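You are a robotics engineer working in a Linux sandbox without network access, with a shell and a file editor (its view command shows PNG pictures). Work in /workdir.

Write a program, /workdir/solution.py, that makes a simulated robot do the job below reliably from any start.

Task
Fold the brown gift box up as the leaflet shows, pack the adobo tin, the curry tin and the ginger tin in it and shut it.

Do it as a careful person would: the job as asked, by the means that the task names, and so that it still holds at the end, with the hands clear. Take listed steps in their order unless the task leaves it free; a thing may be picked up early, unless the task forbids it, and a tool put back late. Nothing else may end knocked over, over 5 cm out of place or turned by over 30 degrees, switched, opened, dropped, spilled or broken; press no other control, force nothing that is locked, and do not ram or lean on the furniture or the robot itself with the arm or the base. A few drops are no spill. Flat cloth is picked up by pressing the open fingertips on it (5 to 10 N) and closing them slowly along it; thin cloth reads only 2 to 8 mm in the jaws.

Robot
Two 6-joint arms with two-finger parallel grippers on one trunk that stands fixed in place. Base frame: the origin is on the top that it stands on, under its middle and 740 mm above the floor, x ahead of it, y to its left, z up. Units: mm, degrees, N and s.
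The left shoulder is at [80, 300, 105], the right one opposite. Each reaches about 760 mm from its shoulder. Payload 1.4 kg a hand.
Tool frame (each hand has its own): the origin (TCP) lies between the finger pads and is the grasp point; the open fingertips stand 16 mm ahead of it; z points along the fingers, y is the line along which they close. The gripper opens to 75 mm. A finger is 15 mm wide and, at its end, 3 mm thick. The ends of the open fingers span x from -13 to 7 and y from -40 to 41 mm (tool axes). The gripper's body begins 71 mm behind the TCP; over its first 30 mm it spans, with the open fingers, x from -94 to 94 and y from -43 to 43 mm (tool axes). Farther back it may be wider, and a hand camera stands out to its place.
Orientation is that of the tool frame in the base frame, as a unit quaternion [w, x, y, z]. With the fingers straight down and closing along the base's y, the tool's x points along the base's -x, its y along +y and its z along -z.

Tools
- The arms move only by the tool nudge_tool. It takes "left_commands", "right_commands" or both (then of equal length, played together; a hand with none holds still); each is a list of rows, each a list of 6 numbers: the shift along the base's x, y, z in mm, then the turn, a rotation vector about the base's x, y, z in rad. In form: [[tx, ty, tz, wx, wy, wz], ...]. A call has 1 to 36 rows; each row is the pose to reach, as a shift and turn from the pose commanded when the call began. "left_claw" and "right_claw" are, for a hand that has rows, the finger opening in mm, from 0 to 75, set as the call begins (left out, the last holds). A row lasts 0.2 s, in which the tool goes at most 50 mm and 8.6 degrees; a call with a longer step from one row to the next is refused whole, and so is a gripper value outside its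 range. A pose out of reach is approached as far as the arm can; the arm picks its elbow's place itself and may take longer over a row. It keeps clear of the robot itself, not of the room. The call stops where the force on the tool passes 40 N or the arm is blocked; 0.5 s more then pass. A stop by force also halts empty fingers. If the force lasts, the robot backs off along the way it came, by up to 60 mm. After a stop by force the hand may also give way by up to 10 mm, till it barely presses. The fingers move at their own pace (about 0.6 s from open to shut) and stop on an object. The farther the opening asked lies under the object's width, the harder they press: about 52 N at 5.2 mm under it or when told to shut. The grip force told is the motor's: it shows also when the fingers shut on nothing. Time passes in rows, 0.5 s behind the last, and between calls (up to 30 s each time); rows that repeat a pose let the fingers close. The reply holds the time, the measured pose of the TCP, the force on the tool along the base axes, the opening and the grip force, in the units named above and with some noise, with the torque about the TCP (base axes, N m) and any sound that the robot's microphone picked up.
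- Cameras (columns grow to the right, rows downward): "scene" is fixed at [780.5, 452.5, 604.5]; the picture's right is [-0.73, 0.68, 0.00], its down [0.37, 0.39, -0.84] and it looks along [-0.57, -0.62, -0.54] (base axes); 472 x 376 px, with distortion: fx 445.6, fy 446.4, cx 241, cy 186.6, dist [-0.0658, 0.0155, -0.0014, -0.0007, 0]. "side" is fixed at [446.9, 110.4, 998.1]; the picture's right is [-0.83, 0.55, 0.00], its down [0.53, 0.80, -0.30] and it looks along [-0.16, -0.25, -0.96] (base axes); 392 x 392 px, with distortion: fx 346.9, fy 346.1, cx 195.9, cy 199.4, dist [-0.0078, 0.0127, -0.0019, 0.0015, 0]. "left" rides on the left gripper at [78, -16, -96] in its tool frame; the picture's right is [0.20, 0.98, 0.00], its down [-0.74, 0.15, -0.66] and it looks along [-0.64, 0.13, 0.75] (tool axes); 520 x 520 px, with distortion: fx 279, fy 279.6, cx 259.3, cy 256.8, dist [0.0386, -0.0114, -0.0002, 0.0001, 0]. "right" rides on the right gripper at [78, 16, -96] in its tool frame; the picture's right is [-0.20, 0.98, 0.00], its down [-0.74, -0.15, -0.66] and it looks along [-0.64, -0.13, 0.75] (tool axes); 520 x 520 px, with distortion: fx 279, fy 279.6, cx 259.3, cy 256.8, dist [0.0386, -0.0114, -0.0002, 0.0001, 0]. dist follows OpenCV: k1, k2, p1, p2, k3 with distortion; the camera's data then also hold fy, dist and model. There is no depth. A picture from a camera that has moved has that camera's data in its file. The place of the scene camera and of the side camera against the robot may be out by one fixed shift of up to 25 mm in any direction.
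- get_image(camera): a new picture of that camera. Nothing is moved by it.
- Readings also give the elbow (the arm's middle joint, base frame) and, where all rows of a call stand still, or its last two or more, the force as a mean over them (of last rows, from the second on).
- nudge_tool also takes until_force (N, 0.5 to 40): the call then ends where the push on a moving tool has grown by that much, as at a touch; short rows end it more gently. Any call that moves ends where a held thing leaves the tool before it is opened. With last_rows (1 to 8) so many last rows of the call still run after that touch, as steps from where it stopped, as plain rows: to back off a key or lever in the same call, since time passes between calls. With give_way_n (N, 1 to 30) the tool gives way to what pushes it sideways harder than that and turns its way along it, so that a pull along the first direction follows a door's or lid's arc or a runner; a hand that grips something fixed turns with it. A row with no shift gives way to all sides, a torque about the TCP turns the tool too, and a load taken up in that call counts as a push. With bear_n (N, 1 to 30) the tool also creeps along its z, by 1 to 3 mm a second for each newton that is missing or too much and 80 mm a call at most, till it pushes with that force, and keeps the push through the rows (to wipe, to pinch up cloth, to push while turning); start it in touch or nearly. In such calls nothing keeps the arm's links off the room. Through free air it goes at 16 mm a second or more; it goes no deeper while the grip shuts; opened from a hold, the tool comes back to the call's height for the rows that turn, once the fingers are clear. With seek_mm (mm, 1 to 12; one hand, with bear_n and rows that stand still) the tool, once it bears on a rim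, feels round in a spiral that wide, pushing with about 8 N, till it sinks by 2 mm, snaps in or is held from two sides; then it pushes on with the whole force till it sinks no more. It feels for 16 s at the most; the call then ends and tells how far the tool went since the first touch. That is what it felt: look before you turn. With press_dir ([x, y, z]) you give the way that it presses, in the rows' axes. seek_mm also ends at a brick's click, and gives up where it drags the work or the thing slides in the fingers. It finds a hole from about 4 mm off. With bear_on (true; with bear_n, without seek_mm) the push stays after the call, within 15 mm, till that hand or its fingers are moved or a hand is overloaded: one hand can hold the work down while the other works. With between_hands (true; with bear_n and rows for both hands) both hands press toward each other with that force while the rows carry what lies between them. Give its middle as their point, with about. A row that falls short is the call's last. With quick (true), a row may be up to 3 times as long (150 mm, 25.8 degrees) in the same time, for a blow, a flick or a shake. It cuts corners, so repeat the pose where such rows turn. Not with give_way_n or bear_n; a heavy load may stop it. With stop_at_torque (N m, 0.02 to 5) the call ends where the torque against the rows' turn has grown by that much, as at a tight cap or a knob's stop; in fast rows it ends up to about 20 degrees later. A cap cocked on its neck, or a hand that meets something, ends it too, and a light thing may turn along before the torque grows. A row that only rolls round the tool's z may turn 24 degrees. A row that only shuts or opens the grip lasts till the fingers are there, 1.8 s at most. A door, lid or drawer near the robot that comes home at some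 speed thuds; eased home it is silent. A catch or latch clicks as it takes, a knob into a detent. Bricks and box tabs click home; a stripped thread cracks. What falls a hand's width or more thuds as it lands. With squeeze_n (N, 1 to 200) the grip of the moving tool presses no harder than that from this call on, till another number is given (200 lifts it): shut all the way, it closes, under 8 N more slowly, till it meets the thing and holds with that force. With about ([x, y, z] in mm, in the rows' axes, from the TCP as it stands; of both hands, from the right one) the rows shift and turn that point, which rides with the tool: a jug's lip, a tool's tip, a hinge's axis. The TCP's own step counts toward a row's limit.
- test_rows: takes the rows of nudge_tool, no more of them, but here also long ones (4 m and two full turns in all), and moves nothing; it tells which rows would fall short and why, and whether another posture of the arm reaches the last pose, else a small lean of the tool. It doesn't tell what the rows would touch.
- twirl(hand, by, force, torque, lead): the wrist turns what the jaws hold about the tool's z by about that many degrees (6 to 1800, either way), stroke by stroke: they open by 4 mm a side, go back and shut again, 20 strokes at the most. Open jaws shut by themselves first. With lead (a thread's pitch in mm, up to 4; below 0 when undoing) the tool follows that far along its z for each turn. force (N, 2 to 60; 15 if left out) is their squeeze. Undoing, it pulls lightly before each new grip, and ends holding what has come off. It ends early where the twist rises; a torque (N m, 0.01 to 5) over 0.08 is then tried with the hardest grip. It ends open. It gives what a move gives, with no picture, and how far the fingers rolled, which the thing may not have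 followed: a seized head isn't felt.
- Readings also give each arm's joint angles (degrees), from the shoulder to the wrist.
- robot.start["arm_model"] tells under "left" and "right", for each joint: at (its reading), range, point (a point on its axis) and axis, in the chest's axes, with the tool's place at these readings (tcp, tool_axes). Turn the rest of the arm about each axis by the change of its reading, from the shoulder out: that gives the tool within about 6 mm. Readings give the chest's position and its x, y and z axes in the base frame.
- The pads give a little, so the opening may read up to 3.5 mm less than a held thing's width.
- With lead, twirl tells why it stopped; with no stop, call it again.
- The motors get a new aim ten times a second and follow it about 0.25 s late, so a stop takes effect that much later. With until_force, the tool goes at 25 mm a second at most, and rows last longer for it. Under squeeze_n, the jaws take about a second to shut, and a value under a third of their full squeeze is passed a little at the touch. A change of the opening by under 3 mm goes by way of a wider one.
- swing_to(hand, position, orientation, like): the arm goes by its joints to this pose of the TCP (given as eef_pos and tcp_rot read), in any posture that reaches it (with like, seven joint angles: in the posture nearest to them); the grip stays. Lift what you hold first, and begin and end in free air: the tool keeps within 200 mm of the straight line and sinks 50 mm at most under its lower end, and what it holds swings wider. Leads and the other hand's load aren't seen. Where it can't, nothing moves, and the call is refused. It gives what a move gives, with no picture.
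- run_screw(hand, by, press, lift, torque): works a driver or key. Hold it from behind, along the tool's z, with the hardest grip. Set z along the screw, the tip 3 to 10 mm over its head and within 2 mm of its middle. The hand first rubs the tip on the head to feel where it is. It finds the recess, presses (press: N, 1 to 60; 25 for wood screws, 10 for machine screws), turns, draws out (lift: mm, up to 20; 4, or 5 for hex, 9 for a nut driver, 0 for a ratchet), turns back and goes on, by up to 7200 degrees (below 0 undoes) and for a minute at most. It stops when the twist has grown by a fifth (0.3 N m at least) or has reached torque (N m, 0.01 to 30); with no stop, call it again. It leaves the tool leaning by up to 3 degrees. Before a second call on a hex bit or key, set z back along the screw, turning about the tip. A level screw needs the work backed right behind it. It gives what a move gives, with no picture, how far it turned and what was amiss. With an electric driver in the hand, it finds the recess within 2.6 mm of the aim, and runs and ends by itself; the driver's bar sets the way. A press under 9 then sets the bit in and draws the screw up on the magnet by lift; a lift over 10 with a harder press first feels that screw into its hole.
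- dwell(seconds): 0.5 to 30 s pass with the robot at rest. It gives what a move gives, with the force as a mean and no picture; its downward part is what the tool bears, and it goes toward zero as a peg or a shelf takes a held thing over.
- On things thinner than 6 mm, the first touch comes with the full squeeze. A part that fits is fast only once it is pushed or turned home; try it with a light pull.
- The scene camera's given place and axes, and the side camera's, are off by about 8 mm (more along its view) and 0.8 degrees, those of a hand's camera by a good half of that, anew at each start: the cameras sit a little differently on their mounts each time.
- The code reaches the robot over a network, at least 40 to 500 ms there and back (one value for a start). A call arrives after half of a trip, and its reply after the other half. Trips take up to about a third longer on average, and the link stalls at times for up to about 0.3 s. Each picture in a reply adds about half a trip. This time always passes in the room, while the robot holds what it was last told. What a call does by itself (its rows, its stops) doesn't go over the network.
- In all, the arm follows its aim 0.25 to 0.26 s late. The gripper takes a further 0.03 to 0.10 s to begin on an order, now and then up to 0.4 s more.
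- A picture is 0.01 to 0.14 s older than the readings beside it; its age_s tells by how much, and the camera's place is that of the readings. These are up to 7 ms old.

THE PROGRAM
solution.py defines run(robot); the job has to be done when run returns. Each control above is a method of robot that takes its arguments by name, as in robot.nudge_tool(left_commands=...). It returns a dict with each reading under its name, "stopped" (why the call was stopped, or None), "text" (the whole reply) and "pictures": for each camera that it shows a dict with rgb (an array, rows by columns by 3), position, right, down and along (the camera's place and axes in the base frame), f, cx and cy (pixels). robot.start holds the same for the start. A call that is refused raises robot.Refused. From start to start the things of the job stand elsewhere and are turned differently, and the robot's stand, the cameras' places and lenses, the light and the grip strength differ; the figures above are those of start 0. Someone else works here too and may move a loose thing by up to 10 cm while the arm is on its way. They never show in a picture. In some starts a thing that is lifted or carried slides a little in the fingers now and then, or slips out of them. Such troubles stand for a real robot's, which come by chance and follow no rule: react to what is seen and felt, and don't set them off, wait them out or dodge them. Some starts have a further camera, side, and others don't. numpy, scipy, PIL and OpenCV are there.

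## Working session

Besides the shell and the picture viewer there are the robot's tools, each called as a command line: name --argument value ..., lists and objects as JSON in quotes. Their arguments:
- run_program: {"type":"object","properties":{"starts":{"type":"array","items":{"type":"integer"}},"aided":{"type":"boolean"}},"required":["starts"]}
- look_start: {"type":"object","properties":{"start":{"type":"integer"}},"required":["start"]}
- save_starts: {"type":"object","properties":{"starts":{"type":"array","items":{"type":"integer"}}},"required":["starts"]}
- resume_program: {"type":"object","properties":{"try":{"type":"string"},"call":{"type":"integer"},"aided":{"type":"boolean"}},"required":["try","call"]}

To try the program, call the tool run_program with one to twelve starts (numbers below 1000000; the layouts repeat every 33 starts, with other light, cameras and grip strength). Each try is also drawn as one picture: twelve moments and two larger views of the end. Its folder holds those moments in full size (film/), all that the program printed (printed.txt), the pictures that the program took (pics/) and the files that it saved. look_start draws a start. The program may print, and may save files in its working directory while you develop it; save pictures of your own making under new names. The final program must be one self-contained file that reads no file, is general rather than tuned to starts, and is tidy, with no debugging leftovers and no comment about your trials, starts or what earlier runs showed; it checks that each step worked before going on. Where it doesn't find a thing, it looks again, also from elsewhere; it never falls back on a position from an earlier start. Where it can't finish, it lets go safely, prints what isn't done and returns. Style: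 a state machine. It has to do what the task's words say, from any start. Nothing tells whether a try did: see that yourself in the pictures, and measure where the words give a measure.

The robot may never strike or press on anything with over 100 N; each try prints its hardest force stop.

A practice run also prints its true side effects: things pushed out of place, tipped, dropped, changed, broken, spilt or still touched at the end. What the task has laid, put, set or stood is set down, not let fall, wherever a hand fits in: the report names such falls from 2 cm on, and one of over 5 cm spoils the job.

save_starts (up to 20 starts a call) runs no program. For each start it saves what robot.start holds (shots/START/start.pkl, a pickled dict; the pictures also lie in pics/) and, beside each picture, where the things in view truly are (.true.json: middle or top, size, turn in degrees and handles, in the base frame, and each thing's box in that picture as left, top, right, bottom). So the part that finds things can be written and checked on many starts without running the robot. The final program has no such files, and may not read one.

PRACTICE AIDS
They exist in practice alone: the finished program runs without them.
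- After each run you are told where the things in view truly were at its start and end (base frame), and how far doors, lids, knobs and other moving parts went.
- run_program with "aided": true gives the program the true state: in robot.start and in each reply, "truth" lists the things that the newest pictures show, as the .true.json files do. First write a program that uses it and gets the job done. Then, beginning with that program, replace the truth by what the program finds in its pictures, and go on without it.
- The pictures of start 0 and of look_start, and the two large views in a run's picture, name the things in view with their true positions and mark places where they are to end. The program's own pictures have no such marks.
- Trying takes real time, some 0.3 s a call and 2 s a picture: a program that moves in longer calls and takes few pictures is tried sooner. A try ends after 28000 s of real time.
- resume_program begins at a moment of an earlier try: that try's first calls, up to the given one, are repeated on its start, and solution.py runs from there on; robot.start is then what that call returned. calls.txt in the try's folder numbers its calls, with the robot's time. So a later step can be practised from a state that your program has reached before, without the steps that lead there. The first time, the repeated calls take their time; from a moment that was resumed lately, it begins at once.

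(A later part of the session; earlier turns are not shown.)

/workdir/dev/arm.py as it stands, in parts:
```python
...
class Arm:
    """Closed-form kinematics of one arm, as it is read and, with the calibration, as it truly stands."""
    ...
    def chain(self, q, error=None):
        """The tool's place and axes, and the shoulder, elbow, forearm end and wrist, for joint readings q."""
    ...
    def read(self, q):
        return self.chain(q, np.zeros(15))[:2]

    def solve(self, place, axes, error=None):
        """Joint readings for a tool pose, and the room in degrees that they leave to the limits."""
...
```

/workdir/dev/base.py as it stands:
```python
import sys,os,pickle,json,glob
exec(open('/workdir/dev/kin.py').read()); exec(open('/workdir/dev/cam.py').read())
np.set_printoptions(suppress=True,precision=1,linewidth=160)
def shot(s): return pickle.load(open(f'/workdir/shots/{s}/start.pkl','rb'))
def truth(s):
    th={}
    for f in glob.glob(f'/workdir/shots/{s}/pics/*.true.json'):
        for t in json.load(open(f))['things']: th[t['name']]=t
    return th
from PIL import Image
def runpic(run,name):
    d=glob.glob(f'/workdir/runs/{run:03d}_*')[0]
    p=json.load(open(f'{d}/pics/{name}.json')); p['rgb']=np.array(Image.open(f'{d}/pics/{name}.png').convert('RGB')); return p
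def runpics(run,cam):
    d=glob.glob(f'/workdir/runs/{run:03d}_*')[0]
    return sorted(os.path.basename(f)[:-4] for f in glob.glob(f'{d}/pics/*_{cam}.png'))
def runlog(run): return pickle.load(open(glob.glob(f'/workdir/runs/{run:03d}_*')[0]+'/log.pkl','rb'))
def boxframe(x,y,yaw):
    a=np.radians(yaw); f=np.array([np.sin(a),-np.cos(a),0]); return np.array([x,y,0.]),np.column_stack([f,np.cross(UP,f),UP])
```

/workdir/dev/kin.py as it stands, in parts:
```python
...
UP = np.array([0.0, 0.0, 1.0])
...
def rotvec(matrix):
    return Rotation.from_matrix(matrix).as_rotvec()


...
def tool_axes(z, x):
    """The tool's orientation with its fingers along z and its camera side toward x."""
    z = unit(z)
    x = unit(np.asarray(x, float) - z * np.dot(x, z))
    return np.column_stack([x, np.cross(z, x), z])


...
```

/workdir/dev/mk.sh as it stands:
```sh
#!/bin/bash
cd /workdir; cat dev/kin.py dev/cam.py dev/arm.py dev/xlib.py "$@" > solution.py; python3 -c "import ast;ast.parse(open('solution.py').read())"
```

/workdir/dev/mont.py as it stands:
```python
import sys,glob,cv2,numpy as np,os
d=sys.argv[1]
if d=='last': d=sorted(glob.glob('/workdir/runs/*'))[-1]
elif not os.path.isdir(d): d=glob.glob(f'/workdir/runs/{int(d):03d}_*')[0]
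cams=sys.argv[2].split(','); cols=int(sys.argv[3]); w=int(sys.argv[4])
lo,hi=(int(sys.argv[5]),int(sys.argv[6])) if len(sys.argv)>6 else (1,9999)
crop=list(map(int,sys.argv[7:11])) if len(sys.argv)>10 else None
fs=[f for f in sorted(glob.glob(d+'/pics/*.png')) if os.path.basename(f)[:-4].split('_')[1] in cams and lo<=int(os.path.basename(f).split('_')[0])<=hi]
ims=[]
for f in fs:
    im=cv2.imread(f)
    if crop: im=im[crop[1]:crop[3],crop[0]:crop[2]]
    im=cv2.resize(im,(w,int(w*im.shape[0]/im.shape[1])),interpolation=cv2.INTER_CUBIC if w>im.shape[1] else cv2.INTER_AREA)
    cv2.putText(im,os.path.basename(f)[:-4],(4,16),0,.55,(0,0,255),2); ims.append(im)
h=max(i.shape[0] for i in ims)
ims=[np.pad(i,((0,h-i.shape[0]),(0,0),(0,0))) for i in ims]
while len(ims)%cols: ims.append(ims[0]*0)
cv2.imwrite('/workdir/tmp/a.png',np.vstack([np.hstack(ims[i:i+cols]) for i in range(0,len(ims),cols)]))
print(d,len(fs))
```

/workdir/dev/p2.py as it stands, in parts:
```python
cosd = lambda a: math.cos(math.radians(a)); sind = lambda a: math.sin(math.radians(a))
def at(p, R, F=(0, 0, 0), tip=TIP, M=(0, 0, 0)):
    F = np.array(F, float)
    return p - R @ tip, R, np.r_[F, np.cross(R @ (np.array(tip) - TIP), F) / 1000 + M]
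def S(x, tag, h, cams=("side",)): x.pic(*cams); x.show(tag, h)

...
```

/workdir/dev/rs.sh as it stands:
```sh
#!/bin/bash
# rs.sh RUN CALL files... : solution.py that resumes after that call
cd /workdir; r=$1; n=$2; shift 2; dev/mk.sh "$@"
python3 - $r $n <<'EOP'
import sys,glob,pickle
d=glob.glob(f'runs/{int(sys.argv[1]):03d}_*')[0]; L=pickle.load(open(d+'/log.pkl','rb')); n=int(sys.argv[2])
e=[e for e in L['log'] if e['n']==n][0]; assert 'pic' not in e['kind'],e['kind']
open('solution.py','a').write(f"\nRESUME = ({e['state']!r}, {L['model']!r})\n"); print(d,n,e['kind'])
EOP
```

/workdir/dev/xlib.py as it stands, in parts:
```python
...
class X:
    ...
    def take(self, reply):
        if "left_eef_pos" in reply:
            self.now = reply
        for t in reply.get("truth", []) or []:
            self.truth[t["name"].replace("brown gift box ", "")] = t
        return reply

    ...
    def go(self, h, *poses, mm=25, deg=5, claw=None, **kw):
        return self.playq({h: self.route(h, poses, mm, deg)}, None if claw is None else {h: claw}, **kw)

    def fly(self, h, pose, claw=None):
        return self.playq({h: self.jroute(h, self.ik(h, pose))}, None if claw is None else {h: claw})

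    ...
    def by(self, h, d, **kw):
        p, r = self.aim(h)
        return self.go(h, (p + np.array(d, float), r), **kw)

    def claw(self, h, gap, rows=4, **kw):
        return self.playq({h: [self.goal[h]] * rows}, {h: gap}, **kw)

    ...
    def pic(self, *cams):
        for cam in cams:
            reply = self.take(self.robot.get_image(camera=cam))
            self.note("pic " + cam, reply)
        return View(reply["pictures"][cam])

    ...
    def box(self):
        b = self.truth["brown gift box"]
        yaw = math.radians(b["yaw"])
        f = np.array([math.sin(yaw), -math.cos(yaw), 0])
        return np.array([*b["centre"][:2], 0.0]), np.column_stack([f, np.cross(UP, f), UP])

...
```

View /workdir/tmp/a.png

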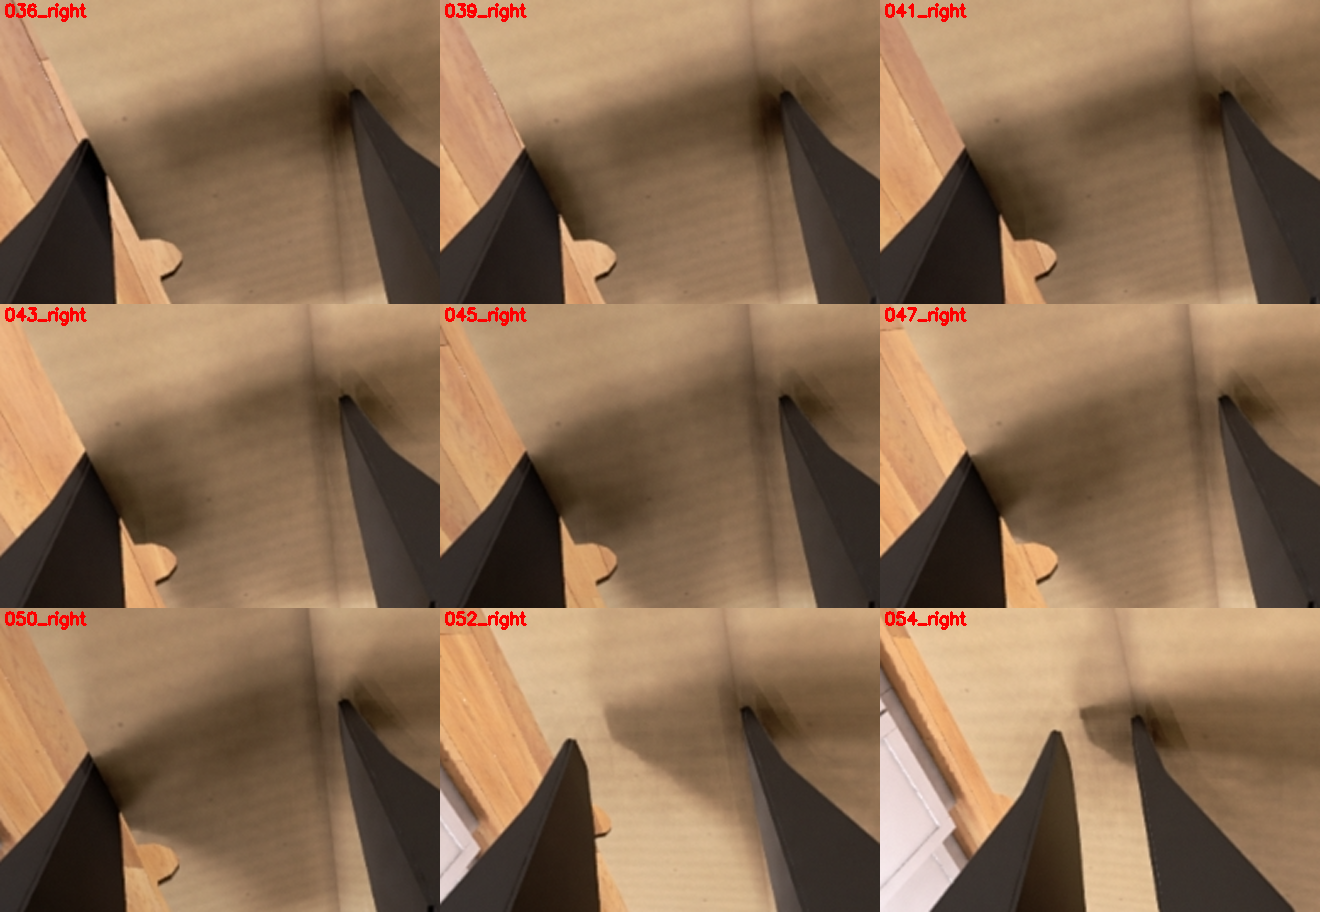

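```bash
cd /workdir; cat > dev/e13.py <<'E'

def main(x):
    x.pic("side"); h = "right"; U = -40; N = 20; a = 12
    c, B = x.box(); f, u = B[:, 0], B[:, 1]
    def T(t, z, n, gap=75):
        R = tool_axes(-UP * cosd(t) + f * sind(t), -u)
        s = -np.sign(R[:, 1] @ f)
        return at(c + B @ [64 - a, U, z], R, -UP * n, (0, s * (gap / 2), 16))
    a = 2
    x.fly(h, T(5, 65, 0)[:2], claw=75); x.go(h, T(0, 14, 0)); x.go(h, T(-11, 8, 0), mm=5); a = 11; x.go(h, T(-11, 8, 0), T(-11, 4, 0), T(-11, 4, N), mm=5)
    S(x, "press", h, (h,))
    x.go(h, T(-11, 4, N, 71), claw=0, squeeze_n=15, hold=6); S(x, "shut", h, (h,))
    for t in (-11, 5, 20, 35, 50):
        x.go(h, T(t, 4, N, 69), hold=1); S(x, str(t), h, (h,))
    for t in (35, 20, 5):
        x.go(h, T(t, 4, N, 69), hold=1); S(x, str(t), h, (h,))
E
dev/rs.sh 25 21 dev/p2.py dev/e13.py; rm tmp/a.png
```

```text
runs/025_start24 21 nudge
```

resume_program --try "025_start24" --call 21 --aided true

```text
start 24: the program ran to its end; ended at 65 s after 24 calls; force stops 0; side effects: gift box front is still touched; picture: runs/027_start24/film.png
truly, at the start (base frame, mm): brown gift box middle [325.0, 6.0, 2.0], turned 112.0 degrees; adobo tin middle [277.0, 308.0, 17.0], turned 20.0 degrees; brown gift box inside top [321.0, 4.0, 3.0], turned 112.0 degrees; curry tin middle [234.0, 385.0, 17.0], turned 29.0 degrees; ginger tin middle [192.0, 462.0, 17.0], turned 38.0 degrees; brown gift box left inner wall middle [401.0, -187.0, 2.0], turned to 0.0 degrees (shut 90.0, open 0.0); brown gift box left wall top middle [388.0, -154.0, 2.0], turned to 0.0 degrees (shut 90.0, open 0.0); brown gift box left outer wall middle [375.0, -121.0, 2.0], turned to 0.0 degrees (shut 90.0, open 0.0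); brown gift box left back ear middle [284.0, -149.0, 2.0], turned to 0.0 degrees (shut 90.0, open 0.0); brown gift box left front ear middle [461.0, -79.0, 2.0], turned to -0.0 degrees (shut 90.0, open 0.0); white tin board middle [234.0, 385.0, 4.0], turned 29.0 degrees; brown gift box left lid wing middle [189.0, -173.0, 2.0], turned to 0.0 degrees (shut 90.0, open 0.0); brown gift box back wall middle [235.0, -30.0, 2.0], turned to -0.0 degrees (shut 90.0, open 0.0); brown gift box front wall middle [414.0, 41.0, 2.0], turned to 0.0 degrees (shut 90.0, open 0.0); brown gift box lid middle [147.0, -65.0, 2.0], turned to -0.0 degrees (shut 90.0, open 0.0); brown gift box tuck flap middle [62.0, -99.0, 2.0], turned to -0.0 degrees (shut 90.0, open 0.0)
truly, at the end (base frame, mm): brown gift box middle [351.0, -217.0, 4.0], turned 93.0 degrees; adobo tin middle [277.0, 308.0, 17.0], turned 20.0 degrees; brown gift box inside top [347.0, -217.0, 5.0], turned 93.0 degrees; curry tin middle [234.0, 385.0, 17.0], turned 29.0 degrees; ginger tin middle [192.0, 462.0, 17.0], turned 38.0 degrees; brown gift box front wall middle [446.0, -212.0, 8.0], turned to 13.2 degrees (shut 90.0, open 0.0); brown gift box left front ear middle [452.0, -340.0, 7.0], turned to 0.0 degrees (shut 90.0, open 0.0); brown gift box left outer wall middle [358.0, -353.0, 4.0], turned to 0.6 degrees (shut 90.0, open 0.0); brown gift box left wall top middle [360.0, -388.0, 4.0], turned to -0.1 degrees (shut 90.0, open 0.0); brown gift box right front ear middle [439.0, -83.0, 8.0], turned to 0.0 degrees (shut 90.0, open 0.0); brown gift box left inner wall middle [362.0, -424.0, 5.0], turned to -0.1 degrees (shut 90.0, open 0.0); brown gift box back wall middle [254.0, -222.0, 7.0], turned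 to -0.5 degrees (shut 90.0, open 0.0); brown gift box right outer wall middle [344.0, -81.0, 4.0], turned to 0.3 degrees (shut 90.0, open 0.0); brown gift box left back ear middle [262.0, -350.0, 7.0], turned to 0.3 degrees (shut 90.0, open 0.0); brown gift box right wall top middle [342.0, -45.0, 4.0], turned to -0.1 degrees (shut 90.0, open 0.0); brown gift box right back ear middle [249.0, -93.0, 7.0], turned to 0.0 degrees (shut 90.0, open 0.0)
truly, parts that move: brown gift box left inner wall turns from 90 (shut) to 0 (open) degrees: 0 at the start, -0.1 to 0 on the way, -0.1 at the end; brown gift box left wall top turns from 90 (shut) to 0 (open) degrees: 0 at the start, -0.1 to 0 on the way, -0.1 at the end; brown gift box left outer wall turns from 90 (shut) to 0 (open) degrees: 0 at the start, 0 to 0.6 on the way, 0.6 at the end; brown gift box left back ear turns from 90 (shut) to 0 (open) degrees: 0 at the start, 0 to 0.3 on the way, 0.3 at the end; brown gift box left front ear turns from 90 (shut) to 0 (open) degrees: -0 at the start, -0 to -0 on the way, 0 at the end; brown gift box left lid wing turns from 90 (shut) to 0 (open) degrees: 0 at the start, 0 to 0 on the way, 0 at the end; brown gift box back wall turns from 90 (shut) to 0 (open) degrees: -0 at the start, -0.5 to -0 on the way, -0.5 at the end; brown gift box front wall turns from 90 (shut) to 0 (open) degrees: 0 at the start, 0 to 55.7 on the way, 13.2 at the end
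27 press r tip=[ 98.4 -36.2  -3.5] err=[ 6.6  3.9 -0.4] rot=[ 1. -2.  1.] gap=75 box 358,-217,2 y93 t0 
29 shut r tip=[ 96.1 -36.2  -2.6] err=[6.3 3.9 0.2] rot=[ 1. -2.  1.] gap=70 box 358,-217,2 y93 t0 fw=1
31 -11 r tip=[ 96.3 -36.2  -1.9] err=[7.4 3.9 0.7] rot=[ 1. -2.  1.] gap=70 box 358,-217,2 y93 t0 fw=1
33 5 r tip=[ 93.5 -36.4   6.7] err=[ 4.1  3.7 -0.3] rot=[ 1. -1.  1.] gap=70 box 358,-217,2 y93 t0 fw=18
35 20 r tip=[ 92.2 -36.   13.5] err=[ 0.8  4.3 -2.3] rot=[ 1. -1.  1.] gap=61 box 354,-217,2 y93 t0 fw=28
37 35 r tip=[ 85.7 -36.8  17.9] err=[-1.6  3.5 -5.9] rot=[1. 1. 1.] gap=61 box 354,-217,2 y93 t0 fw=41
STOPPED 38 stopped in row 4 (right hand): the arm was blocked (hand on something outside); the commanded pose is now the measured one
39 50 r tip=[ 83.9 -37.5  29.6] err=[0. 0. 0.] rot=[0. 0. 0.] gap=60 box 350,-217,2 y93 t0 fw=56 low=1
41 35 r tip=[ 88.1 -38.3  16.2] err=[-2.1  2.1 -7.6] rot=[ 0.  1. -0.] gap=57 box 351,-217,2 y93 t0 fw=41
43 20 r tip=[ 95.6 -38.4  13.1] err=[ 1.2  2.  -2.7] rot=[ 0.  0. -0.] gap=57 box 351,-217,2 y93 t0 fw=26
45 5 r tip=[101.3 -37.3   6.3] err=[ 4.9  3.1 -0.7] rot=[ 0. -1. -0.] gap=57 box 351,-217,4 y93 t2 fw=13 low=1
```

```bash
cd /workdir; python3 dev/mont.py last right 5 300 1 99 120 140 380 320
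```

```text
/workdir/runs/027_start24 10
```

View /workdir/tmp/a.png

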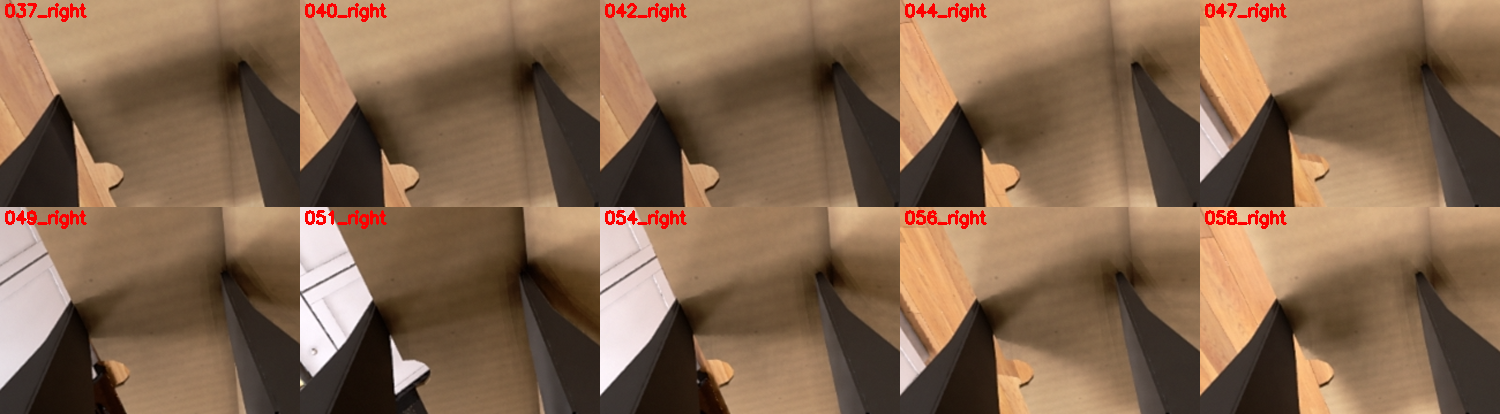

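```bash
cd /workdir
cat > tmp/off.py <<'E'
exec(open('/workdir/dev/base.py').read()); exec(open('/workdir/dev/arm.py').read())
for run in map(int,sys.argv[1:]):
    L=runlog(run); arm={h:Arm(L['model'][h],np.array([0,0,105.])) for h in('left','right')}
    for e in L['log']:
        if e['kind']!='nudge': continue
        for h in arm:
            p,r=arm[h].read(np.array(e['state'][0][h])); q=np.array(e['reply'][h+'_joint angles'])[Arm.JOINTS]; p2,r2=arm[h].read(q)
            d=np.linalg.norm(p-p2)
            if d>30 or (e['reply']['stopped'] and h=='right'): print(run,e['n'],h,round(d),round(np.degrees(np.linalg.norm(rotvec(r@r2.T)))),np.array(e['state'][0][h])-q,e['reply'][h+'_wrist_force'],str(e['reply']['stopped'])[:50])
E
python3 tmp/off.py 19 27 | cut -c1-170 | awk 'NR%3==1 || /^27/'
cat > dev/e13.py <<'E'

def main(x):
    x.pic("side"); h = "right"; U = -40; N = 20; a = 12
    c, B = x.box(); f, u = B[:, 0], B[:, 1]
    def T(t, z, n, gap=75):
        R = tool_axes(-UP * cosd(t) + f * sind(t), -u)
        s = -np.sign(R[:, 1] @ f)
        return at(c + B @ [64 - a, U, z], R, -UP * n, (0, s * (gap / 2), 16))
    a = 2
    x.fly(h, T(5, 65, 0)[:2], claw=75); x.go(h, T(0, 14, 0)); x.go(h, T(-11, 8, 0), mm=5); a = 11; x.go(h, T(-11, 8, 0), T(-11, 4, 0), T(-11, 4, N), mm=5)
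    x.go(h, T(-11, 4, N, 71), claw=0, squeeze_n=15, hold=3); S(x, "shut", h)
    p = [T(15, 4, 18, 68)]; a = 4; p += [T(30, 4, 10, 62), T(55, 4, 6, 62)]
    x.go(h, *p, deg=6); S(x, "55", h, (h,))
    x.go(h, T(55, 4, 4, 75), claw=75); x.go(h, T(50, 15, 0), T(20, 50, 0), T(0, 40, 0)); S(x, "off", h, (h,))
    c, B = x.box(); f, u = B[:, 0], B[:, 1]; a = 10
    x.go(h, T(-3, 10, 0), T(-3, 4, 0), T(-3, 4, 8), mm=8); S(x, "press", h, (h,)); a = 2
    x.go(h, T(-3, 4, 8, 56), claw=0, squeeze_n=200, hold=3); S(x, "shut", h, (h,))
    for i in range(4):
        g = x.now[h + "_finger_gap"]
        x.go(h, T(-3, 4, 8, g), hold=12); S(x, "wait", h, (h,))
E
dev/rs.sh 25 21 dev/p2.py dev/e13.py; rm tmp/a.png
```

```text
19 18 left 139 26 [ 0.   6.8  5.5 13.9 -0.1  0.4] [-0.7, 1.3, 21.5] None
19 22 left 139 26 [ 0.   6.8  5.5 13.9 -0.   0.3] [-0.4, 1.0, 22.9] None
19 27 left 139 26 [ 0.   6.8  5.5 13.9 -0.   0.3] [-0.4, 1.1, 22.1] None
19 30 left 139 26 [ 0.   6.9  5.5 13.8  0.5  0.2] [-0.8, 1.1, 22.7] None
19 35 left 139 26 [ 0.   6.9  5.5 13.8  0.5  0.1] [-0.5, 1.0, 21.1] None
19 40 left 139 26 [ 0.   6.9  5.5 13.8  0.6  0. ] [0.0, 1.3, 23.4] None
19 43 left 139 26 [ 0.   6.9  5.5 13.8  0.6  0. ] [-1.5, 1.1, 22.6] None
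19 48 left 139 26 [ 0.   6.9  5.5 13.8  0.7  0. ] [-0.2, 0.5, 22.5] None
19 50 right 40 9 [ 0.4 -0.2  1.   7.9 -2.1  1.2] [6.7, 1.2, -0.1] None
19 55 left 139 26 [ 0.   6.9  5.5 13.7  1.  -0.1] [-1.2, 0.7, 21.8] None
19 57 right 39 9 [ 0.5 -0.2  0.9  7.7 -2.2  0.9] [6.3, -0.5, -1.6] None
19 61 left 138 26 [-0.1  6.9  5.5 13.6  1.6 -0.1] [-0.3, 1.4, 22.1] None
27 26 right 60 4 [ 0.2  5.8  3.  -9.8 -4.  -1.4] [2.1, 1.1, 24.7] None
27 28 right 52 5 [ 0.2  5.   2.2 -8.9 -3.9 -1.2] [1.1, 0.3, 21.0] None
27 30 right 48 5 [ 0.2  4.2  2.6 -8.9 -3.9 -1.1] [3.4, -0.7, 20.0] None
27 32 right 47 7 [ 0.4  3.7  3.6 -1.9 -3.   1.8] [3.2, 0.1, 20.0] None
27 34 right 75 14 [ 0.2  3.9  3.5  6.1 -3.8  2.6] [1.1, -0.4, 17.0] None
27 36 right 105 20 [ 0.7  3.1  4.9 11.4 -3.3  4.1] [5.6, -0.5, 15.2] None
27 38 right 0 0 [0. 0. 0. 0. 0. 0.] [0.1, -0.1, 4.0] stopped in row 4 (right hand): the arm was blocked
27 40 right 106 22 [-0.7  4.4  3.6 12.6 -6.6  3.1] [-2.3, 1.9, 21.8] None
27 42 right 77 15 [-0.6  4.7  3.6  5.6 -6.2  0.4] [-2.6, 1.3, 21.9] None
27 44 right 52 9 [-0.6  4.9  3.  -1.2 -5.3 -0.9] [-3.3, 1.7, 21.7] None
runs/025_start24 21 nudge
```

resume_program --try "025_start24" --call 21 --aided true

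```text
start 24: the program ran to its end; ended at 76 s after 24 calls; force stops 0; side effects: gift box front is still touched; picture: runs/028_start24/film.png
truly, at the start (base frame, mm): brown gift box middle [325.0, 6.0, 2.0], turned 112.0 degrees; adobo tin middle [277.0, 308.0, 17.0], turned 20.0 degrees; brown gift box inside top [321.0, 4.0, 3.0], turned 112.0 degrees; curry tin middle [234.0, 385.0, 17.0], turned 29.0 degrees; ginger tin middle [192.0, 462.0, 17.0], turned 38.0 degrees; brown gift box left inner wall middle [401.0, -187.0, 2.0], turned to 0.0 degrees (shut 90.0, open 0.0); brown gift box left wall top middle [388.0, -154.0, 2.0], turned to 0.0 degrees (shut 90.0, open 0.0); brown gift box left outer wall middle [375.0, -121.0, 2.0], turned to 0.0 degrees (shut 90.0, open 0.0); brown gift box left back ear middle [284.0, -149.0, 2.0], turned to 0.0 degrees (shut 90.0, open 0.0); brown gift box left front ear middle [461.0, -79.0, 2.0], turned to -0.0 degrees (shut 90.0, open 0.0); white tin board middle [234.0, 385.0, 4.0], turned 29.0 degrees; brown gift box left lid wing middle [189.0, -173.0, 2.0], turned to 0.0 degrees (shut 90.0, open 0.0); brown gift box back wall middle [235.0, -30.0, 2.0], turned to -0.0 degrees (shut 90.0, open 0.0); brown gift box front wall middle [414.0, 41.0, 2.0], turned to 0.0 degrees (shut 90.0, open 0.0); brown gift box lid middle [147.0, -65.0, 2.0], turned to -0.0 degrees (shut 90.0, open 0.0); brown gift box tuck flap middle [62.0, -99.0, 2.0], turned to -0.0 degrees (shut 90.0, open 0.0)
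truly, at the end (base frame, mm): brown gift box middle [345.0, -219.0, 2.0], turned 93.0 degrees; adobo tin middle [277.0, 308.0, 17.0], turned 20.0 degrees; brown gift box inside top [341.0, -219.0, 3.0], turned 93.0 degrees; curry tin middle [234.0, 385.0, 17.0], turned 29.0 degrees; ginger tin middle [192.0, 462.0, 17.0], turned 38.0 degrees; brown gift box front wall middle [410.0, -215.0, 34.0], turned to 88.0 degrees (shut 90.0, open 0.0); brown gift box left front ear middle [417.0, -344.0, 33.0], turned to -0.1 degrees (shut 90.0, open 0.0); brown gift box left outer wall middle [352.0, -355.0, 2.0], turned to 0.6 degrees (shut 90.0, open 0.0); brown gift box left wall top middle [354.0, -390.0, 2.0], turned to -0.1 degrees (shut 90.0, open 0.0); brown gift box right front ear middle [402.0, -87.0, 33.0], turned to -0.0 degrees (shut 90.0, open 0.0); brown gift box back wall middle [248.0, -224.0, 2.0], turned to 0.1 degrees (shut 90.0, open 0.0); brown gift box left inner wall middle [356.0, -426.0, 2.0], turned to -0.1 degrees (shut 90.0, open 0.0); brown gift box left back ear middle [257.0, -353.0, 2.0], turned to 0.1 degrees (shut 90.0, open 0.0); brown gift box right outer wall middle [337.0, -83.0, 2.0], turned to 0.3 degrees (shut 90.0, open 0.0); brown gift box right wall top middle [335.0, -47.0, 2.0], turned to -0.1 degrees (shut 90.0, open 0.0); brown gift box right back ear middle [242.0, -96.0, 2.0], turned to 0.2 degrees (shut 90.0, open 0.0)
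truly, parts that move: brown gift box left inner wall turns from 90 (shut) to 0 (open) degrees: 0 at the start, -0.1 to 0 on the way, -0.1 at the end; brown gift box left wall top turns from 90 (shut) to 0 (open) degrees: 0 at the start, -0.1 to 0 on the way, -0.1 at the end; brown gift box left outer wall turns from 90 (shut) to 0 (open) degrees: 0 at the start, 0 to 0.6 on the way, 0.6 at the end; brown gift box left back ear turns from 90 (shut) to 0 (open) degrees: 0 at the start, 0 to 0.2 on the way, 0.1 at the end; brown gift box left front ear turns from 90 (shut) to 0 (open) degrees: -0 at the start, -0.1 to -0 on the way, -0.1 at the end; brown gift box left lid wing turns from 90 (shut) to 0 (open) degrees: 0 at the start, 0 to 0 on the way, 0 at the end; brown gift box back wall turns from 90 (shut) to 0 (open) degrees: -0 at the start, -0 to 0.1 on the way, 0.1 at the end; brown gift box front wall turns from 90 (shut) to 0 (open) degrees: 0 at the start, 0 to 88 on the way, 88 at the end
28 shut r tip=[ 95.5 -36.3  -2.9] err=[ 5.7  3.8 -0.1] rot=[ 1. -2.  1.] gap=71 box 358,-217,2 y93 t0 fw=1
30 55 r tip=[ 75.3 -38.1  19.7] err=[-9.5  1.3 -9.7] rot=[0. 2. 1.] gap=36 box 353,-218,2 y93 t0 fw=13
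33 off r tip=[103.1 -38.9  39.1] err=[-1.5  0.5 -0.9] rot=[-0.  0.  0.] gap=75 box 353,-218,2 y93 t0 fw=13
35 press r tip=[ 91.9 -38.8   2.2] err=[0.5 1.2 0.1] rot=[0. 0. 0.] gap=75 box 353,-218,2 y93 t0 fw=13
37 shut r tip=[104.3 -37.7  27.5] err=[ 5.3  1.8 25. ] rot=[ 0. -3.  0.] gap=20 box 344,-219,2 y93 t0 fw=43 low=1
39 wait r tip=[ 71.  -37.9  44.2] err=[-10.3   1.6  40.7] rot=[ 0. -1. -0.] gap=3 box 344,-219,2 y93 t0 fw=86 low=1
41 wait r tip=[ 66.4 -38.3  43. ] err=[-5.1  1.1 39.1] rot=[ 0. -2. -0.] gap=3 box 345,-219,2 y93 t0 fw=88 low=1
43 wait r tip=[ 66.5 -38.3  43.5] err=[-5.   1.1 39.6] rot=[ 0. -2. -0.] gap=3 box 345,-219,2 y93 t0 fw=88 low=1
45 wait r tip=[ 66.9 -38.2  43.5] err=[-4.5  1.2 39.6] rot=[ 0. -2. -0.] gap=3 box 345,-219,2 y93 t0 fw=88 low=1
```

```bash
cd /workdir; python3 dev/mont.py last right 4 380 1 99 100 100 420 360
```

```text
/workdir/runs/028_start24 8
```

View /workdir/tmp/a.png

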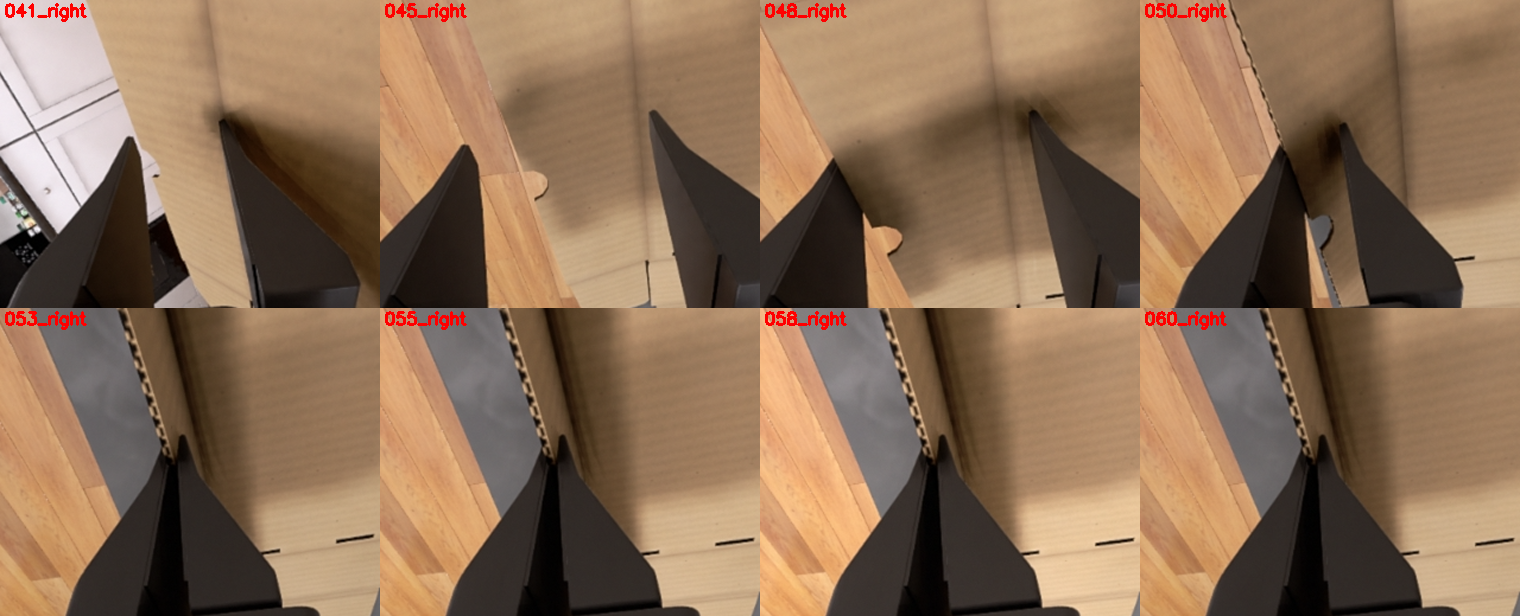

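```bash
cd /workdir
cat > tmp/reach.py <<'E'
exec(open('/workdir/dev/base.py').read()); exec(open('/workdir/dev/arm.py').read())
L=runlog(28); arm={h:Arm(L['model'][h],np.array([0,0,105.])) for h in('left','right')}
print(arm['right'].limits.T, arm['right'].links, arm['right'].shoulder)
cosd=lambda a: math.cos(math.radians(a)); sind=lambda a: math.sin(math.radians(a))
def path(cx,cy,yaw,U,sk,side,top=145):
    c,B=boxframe(cx,cy,yaw); P=[];R=[]
    for th in np.linspace(0,top,16):
        w=max(90,th); d=B@[cosd(w),0,sind(w)]
        p=c+B@[-64+128*cosd(th),U,2+128*sind(th)]+34*d
        z=-d*cosd(sk)+B[:,1]*sind(sk); r=tool_axes(z,side*B[:,1]); P.append(p-16*z); R.append(r)
    return np.array(P),np.array(R)
for h in ('right','left'):
  print(h)
  for cx in (380,420,460,490):
    for cy in (-300,-250,-200,-150,-100):
        best=(-99,)
        for yaw in (60,75,90,105,120):
            for sk in range(-60,61,10):
                for side in(-1,1):
                    P,R=path(cx,cy,yaw,0,sk,side); q,room=arm[h].solve(P,R); pts=arm[h].chain(q)[2]
                    trunk=np.linalg.norm(pts[:,2:,:2],axis=-1).min()
                    sc=min(room.min(),(trunk-130)/3)
                    if sc>best[0]: best=(round(sc,1),yaw,sk,side,round(trunk),round(np.linalg.norm(pts[:,3,:2]-arm[h].foot[:2],axis=1).min()))
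        print(cx,cy,best,end=' | ')
    print()
E
python3 tmp/reach.py | sed 's/np.float64//g'; cat tmp/lay.py | head -40
```

```text
[[-148.  -88.    2.  -88.    2. -118.]
 [ 173.  118.  175.   88.  178.  118.]] [[ -0.1   0.  264. ]
 [245.1   0.   60. ]
 [ 74.    0.    0. ]
 [166.4  -0.  -44. ]] [ 20.   0. 105.]
right
380 -300 ((18.0), 120, -40, 1, 325, 79) | 380 -250 ((13.1), 60, 50, -1, 192, 92) | 380 -200 ((16.6), 75, 40, -1, 197, 97) | 380 -150 ((12.0), 90, 30, -1, 206, 98) | 380 -100 ((12.0), 90, 40, -1, 189, 117) | 
420 -300 ((15.2), 120, -30, 1, 376, 127) | 420 -250 ((16.2), 60, 40, -1, 179, 140) | 420 -200 ((15.4), 75, 30, -1, 178, 138) | 420 -150 ((10.9), 75, 40, -1, 163, 155) | 420 -100 ((12.1), 90, 30, -1, 171, 148) | 
460 -300 ((13.7), 120, -30, 1, 392, 147) | 460 -250 ((17.9), 60, 30, -1, 184, 191) | 460 -200 ((13.6), 60, 50, -1, 186, 175) | 460 -150 ((15.1), 75, 40, -1, 185, 165) | 460 -100 ((14.0), 75, 50, -1, 174, 186) | 
490 -300 ((11.0), 60, 40, -1, 259, 137) | 490 -250 ((16.5), 60, 40, -1, 222, 175) | 490 -200 ((20.1), 60, 40, -1, 190, 218) | 490 -150 ((16.3), 60, 50, -1, 179, 234) | 490 -100 ((15.5), 75, 50, -1, 196, 198) | 
left
380 -300 ((3.5), 105, -60, 1, 186, 527) | 380 -250 ((6.2), 120, -60, 1, 213, 500) | 380 -200 ((13.7), 120, -60, 1, 171, 457) | 380 -150 ((10.7), 120, -50, 1, 162, 438) | 380 -100 ((11.5), 75, -60, 1, 165, 201) | 
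420 -300 ((-30.7), 105, -60, 1, 199, 537) | 420 -250 ((8.4), 105, -60, 1, 155, 489) | 420 -200 ((19.4), 120, -60, 1, 188, 477) | 420 -150 ((16.0), 120, -50, 1, 178, 459) | 420 -100 ((15.5), 120, -40, 1, 177, 443) | 
460 -300 ((-49.8), 105, -50, -1, 205, 515) | 460 -250 ((4.9), 120, -60, 1, 249, 541) | 460 -200 ((25.4), 120, -60, 1, 206, 497) | 460 -150 ((21.7), 120, -50, 1, 195, 479) | 460 -100 ((20.8), 120, -40, 1, 192, 463) | 
490 -300 ((-50.8), 105, -60, -1, 226, 511) | 490 -250 ((-18.6), 120, -60, 1, 263, 550) | 490 -200 ((30.8), 120, -60, 1, 222, 513) | 490 -150 ((19.0), 120, -60, 1, 187, 469) | 490 -100 ((15.8), 120, -50, 1, 177, 451) | 
exec(open('dev/base.py').read())
tiles=[]
for s in range(33):
    st=shot(s); v=View(st['pictures']['side']); t=truth(s)
    # top view: x up, y left ; 5 mm/px
    xs=np.arange(620,-380,-5.); ys=np.arange(850,-750,-5.)
    G=np.stack(np.broadcast_arrays(xs[:,None],ys[None,:],0*xs[:,None]),-1)
    px=v.project(G).astype(np.float32)
    im=cv2.remap(v.rgb,px[...,0],px[...,1],cv2.INTER_LINEAR)
    to=lambda p:(int((850-p[1])/5),int((620-p[0])/5))
    for b in((60,300),(60,-300),(0,0)): cv2.circle(im,to(b),10,(255,0,0),1)
    cv2.putText(im,str(s),(3,14),0,.5,(255,255,0),1)
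    tiles.append(im)
tiles+= [tiles[0]*0]*2
Image.fromarray(np.vstack([np.hstack(tiles[i:i+5]) for i in range(0,35,5)])).save('tmp/a.png')
```

```bash
cd /workdir; python3 tmp/lay.py; python3 - <<'E'
exec(open('/workdir/dev/base.py').read())
for s in range(33):
    t=truth(s); b=t['brown gift box']; w=t.get('white tin board')
    print(s,[round(v) for v in b['centre'][:2]],round(b['yaw']),'board',w and ([round(v) for v in w['centre'][:2]],round(w['yaw'])),end=' ; ' if s%2==0 else '\n')
E
```

```text
0 [286, -243] 59 board ([276, 170], 49) ; 1 [246, -264] 110 board ([229, 114], 130)
2 [234, -229] 122 board ([196, 150], -80) ; 3 [278, -218] 81 board ([216, 120], -76)
4 [281, -108] 61 board ([235, 278], 8) ; 5 [264, 146] 64 board None
6 [292, -232] 83 board ([263, 179], -124) ; 7 [250, -202] 107 board ([167, 100], 89)
8 [268, -195] 106 board ([225, 160], -94) ; 9 [244, 203] 123 board ([207, 524], -140)
10 [271, -209] 76 board ([259, 224], -175) ; 11 [300, -229] 102 board ([240, 115], -68)
12 [339, 216] 98 board None ; 13 [227, -177] 102 board ([248, 159], -148)
14 [340, 182] 88 board None ; 15 [215, -47] 18 board ([358, 279], 80)
16 [340, 205] 67 board None ; 17 [271, -230] 127 board ([295, 161], -169)
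18 [239, 163] 105 board None ; 19 [288, -154] 107 board ([290, 192], 77)
20 [272, 214] 88 board None ; 21 [260, -312] 117 board ([198, 120], 129)
22 [230, -318] 101 board ([228, 104], 50) ; 23 [294, -226] 107 board ([225, 164], -101)
24 [325, 6] 112 board ([234, 385], 29) ; 25 [281, 190] 71 board None
26 [300, -200] 79 board ([251, 195], -84) ; 27 [265, -307] 125 board ([297, 72], 119)
28 [230, 190] 123 board None ; 29 [244, 182] 64 board None
30 [260, -222] 112 board ([220, 94], 65) ; 31 [242, 239] 79 board None
32 [248, 128] 73 board None ; 
```

View /workdir/tmp/a.png

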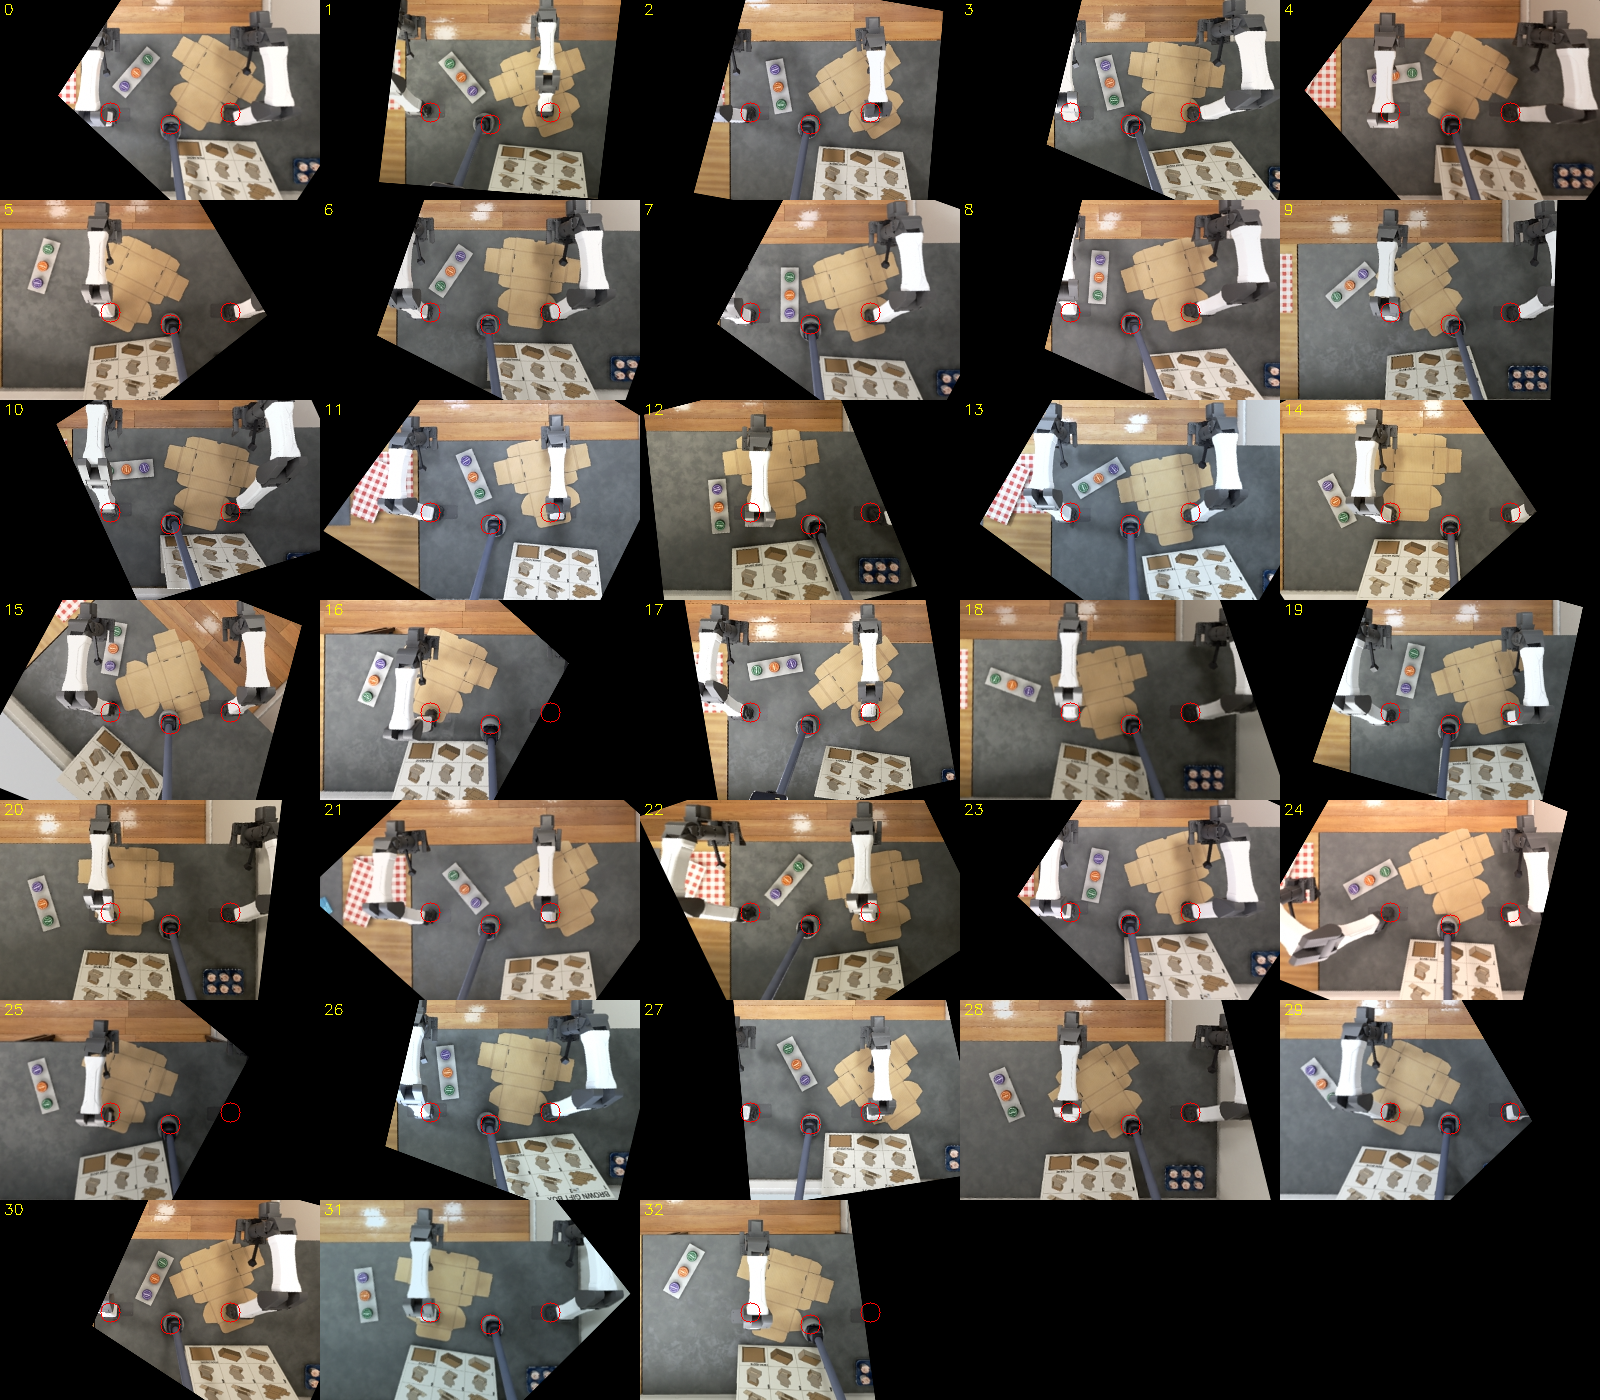

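```bash
cd /workdir; cat >> dev/p2.py <<'E'

def frame(cx, cy, yaw):
    f = np.array([sind(yaw), -cosd(yaw), 0]); return np.array([cx, cy, 0.]), np.column_stack([f, np.cross(UP, f), UP])

def wallpose(c, B, U, sk, side, th=0, w=90, lift=0, F=(0, 0, 0), where=None, r=34):
    d = B @ [cosd(w), 0, sind(w)]
    p = c + B @ [-64 + 128 * cosd(th), U, 2 + 128 * sind(th) + lift] + r * d
    F = B @ np.array(F, float)
    M = np.zeros(3) if where is None else np.cross(c + B @ where - p, F) / 1000
    return at(p, tool_axes(-d * cosd(sk) + B[:, 1] * sind(sk), side * B[:, 1]), F, M=M)

def regrip(x, h, U, sk, side, r=34, fly=False):
    c, B = x.box(); a = x.truth["front wall"]["now"]; out = B[:, 0] * max(0, 64 * cosd(a) - 25)
    p, R, _ = wallpose(c, B, U, sk, side, r=r); low = UP * 64 * (sind(a) - 1)
    if fly: x.fly(h, (p + out - R[:, 2] * 55, R), claw=75)
    else: x.go(h, (p + out - R[:, 2] * 55, R), claw=75)
    x.go(h, (p + out + low, R), mm=12)
    x.go(h, wallpose(c, B, U, sk, side, r=r, F=(0, 0, -3)), claw=0, squeeze_n=200, mm=6, hold=4)

def stand(x, h, c, B, U, sk, side, top=145, wait=30):
    def T(th, back=False):
        Mb = 5 * min(th, max(27, .47 * th)) if not back else 5 * max(0, th - .56 * top)
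        w = max(th, min(90 + th, 138)) if not back else max(90, th); s = 45; N = max(Mb / s, 1)
        Mf = 5 * np.clip(w - th - 50, -20, 35)
        k = np.clip((128 * cosd(th) + s - Mf / N) / max(1, 128 * sind(th)), -0.3, 0.8)
        return wallpose(c, B, U, sk, side, th, w, F=(-k * N, 0, -N), where=(-64 - s, U, 0))
    for part in ((10, 20, 30, 45), (60, 75, 90), (105, 120), (130, 140, top)):
        x.go(h, *[T(th) for th in part], mm=15); S(x, str(part[-1]), h, ("side", "scene"))
    x.take(x.robot.dwell(seconds=wait)); x.n += 1
    x.go(h, *[T(th, True) for th in (130, 115, 100, 90, 75, 60, 45, 30, 15, 0)], mm=15); S(x, "down", h, ("side", "scene"))
E
cat > dev/e14.py <<'E'

def main(x):
    x.pic("side"); h = "right"; U = -30; sk = 30; side = -1
    x.claw(h, 75); x.by(h, [10, 0, 40]); S(x, "let go", h)
    regrip(x, h, U, sk, side); S(x, "grip", h, ("side", h))
    c, B = x.box(); c2, B2 = frame(425, -200, 75)
    x.go(h, wallpose(c, B, U, sk, side, lift=10), wallpose(c2, B2, U, sk, side, lift=10), wallpose(c2, B2, U, sk, side), mm=12); S(x, "moved", h)
    stand(x, h, c2, B2, U, sk, side)
E
dev/rs.sh 28 44 dev/p2.py dev/e14.py; rm tmp/a.png
```

```text
runs/028_start24 44 nudge
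```

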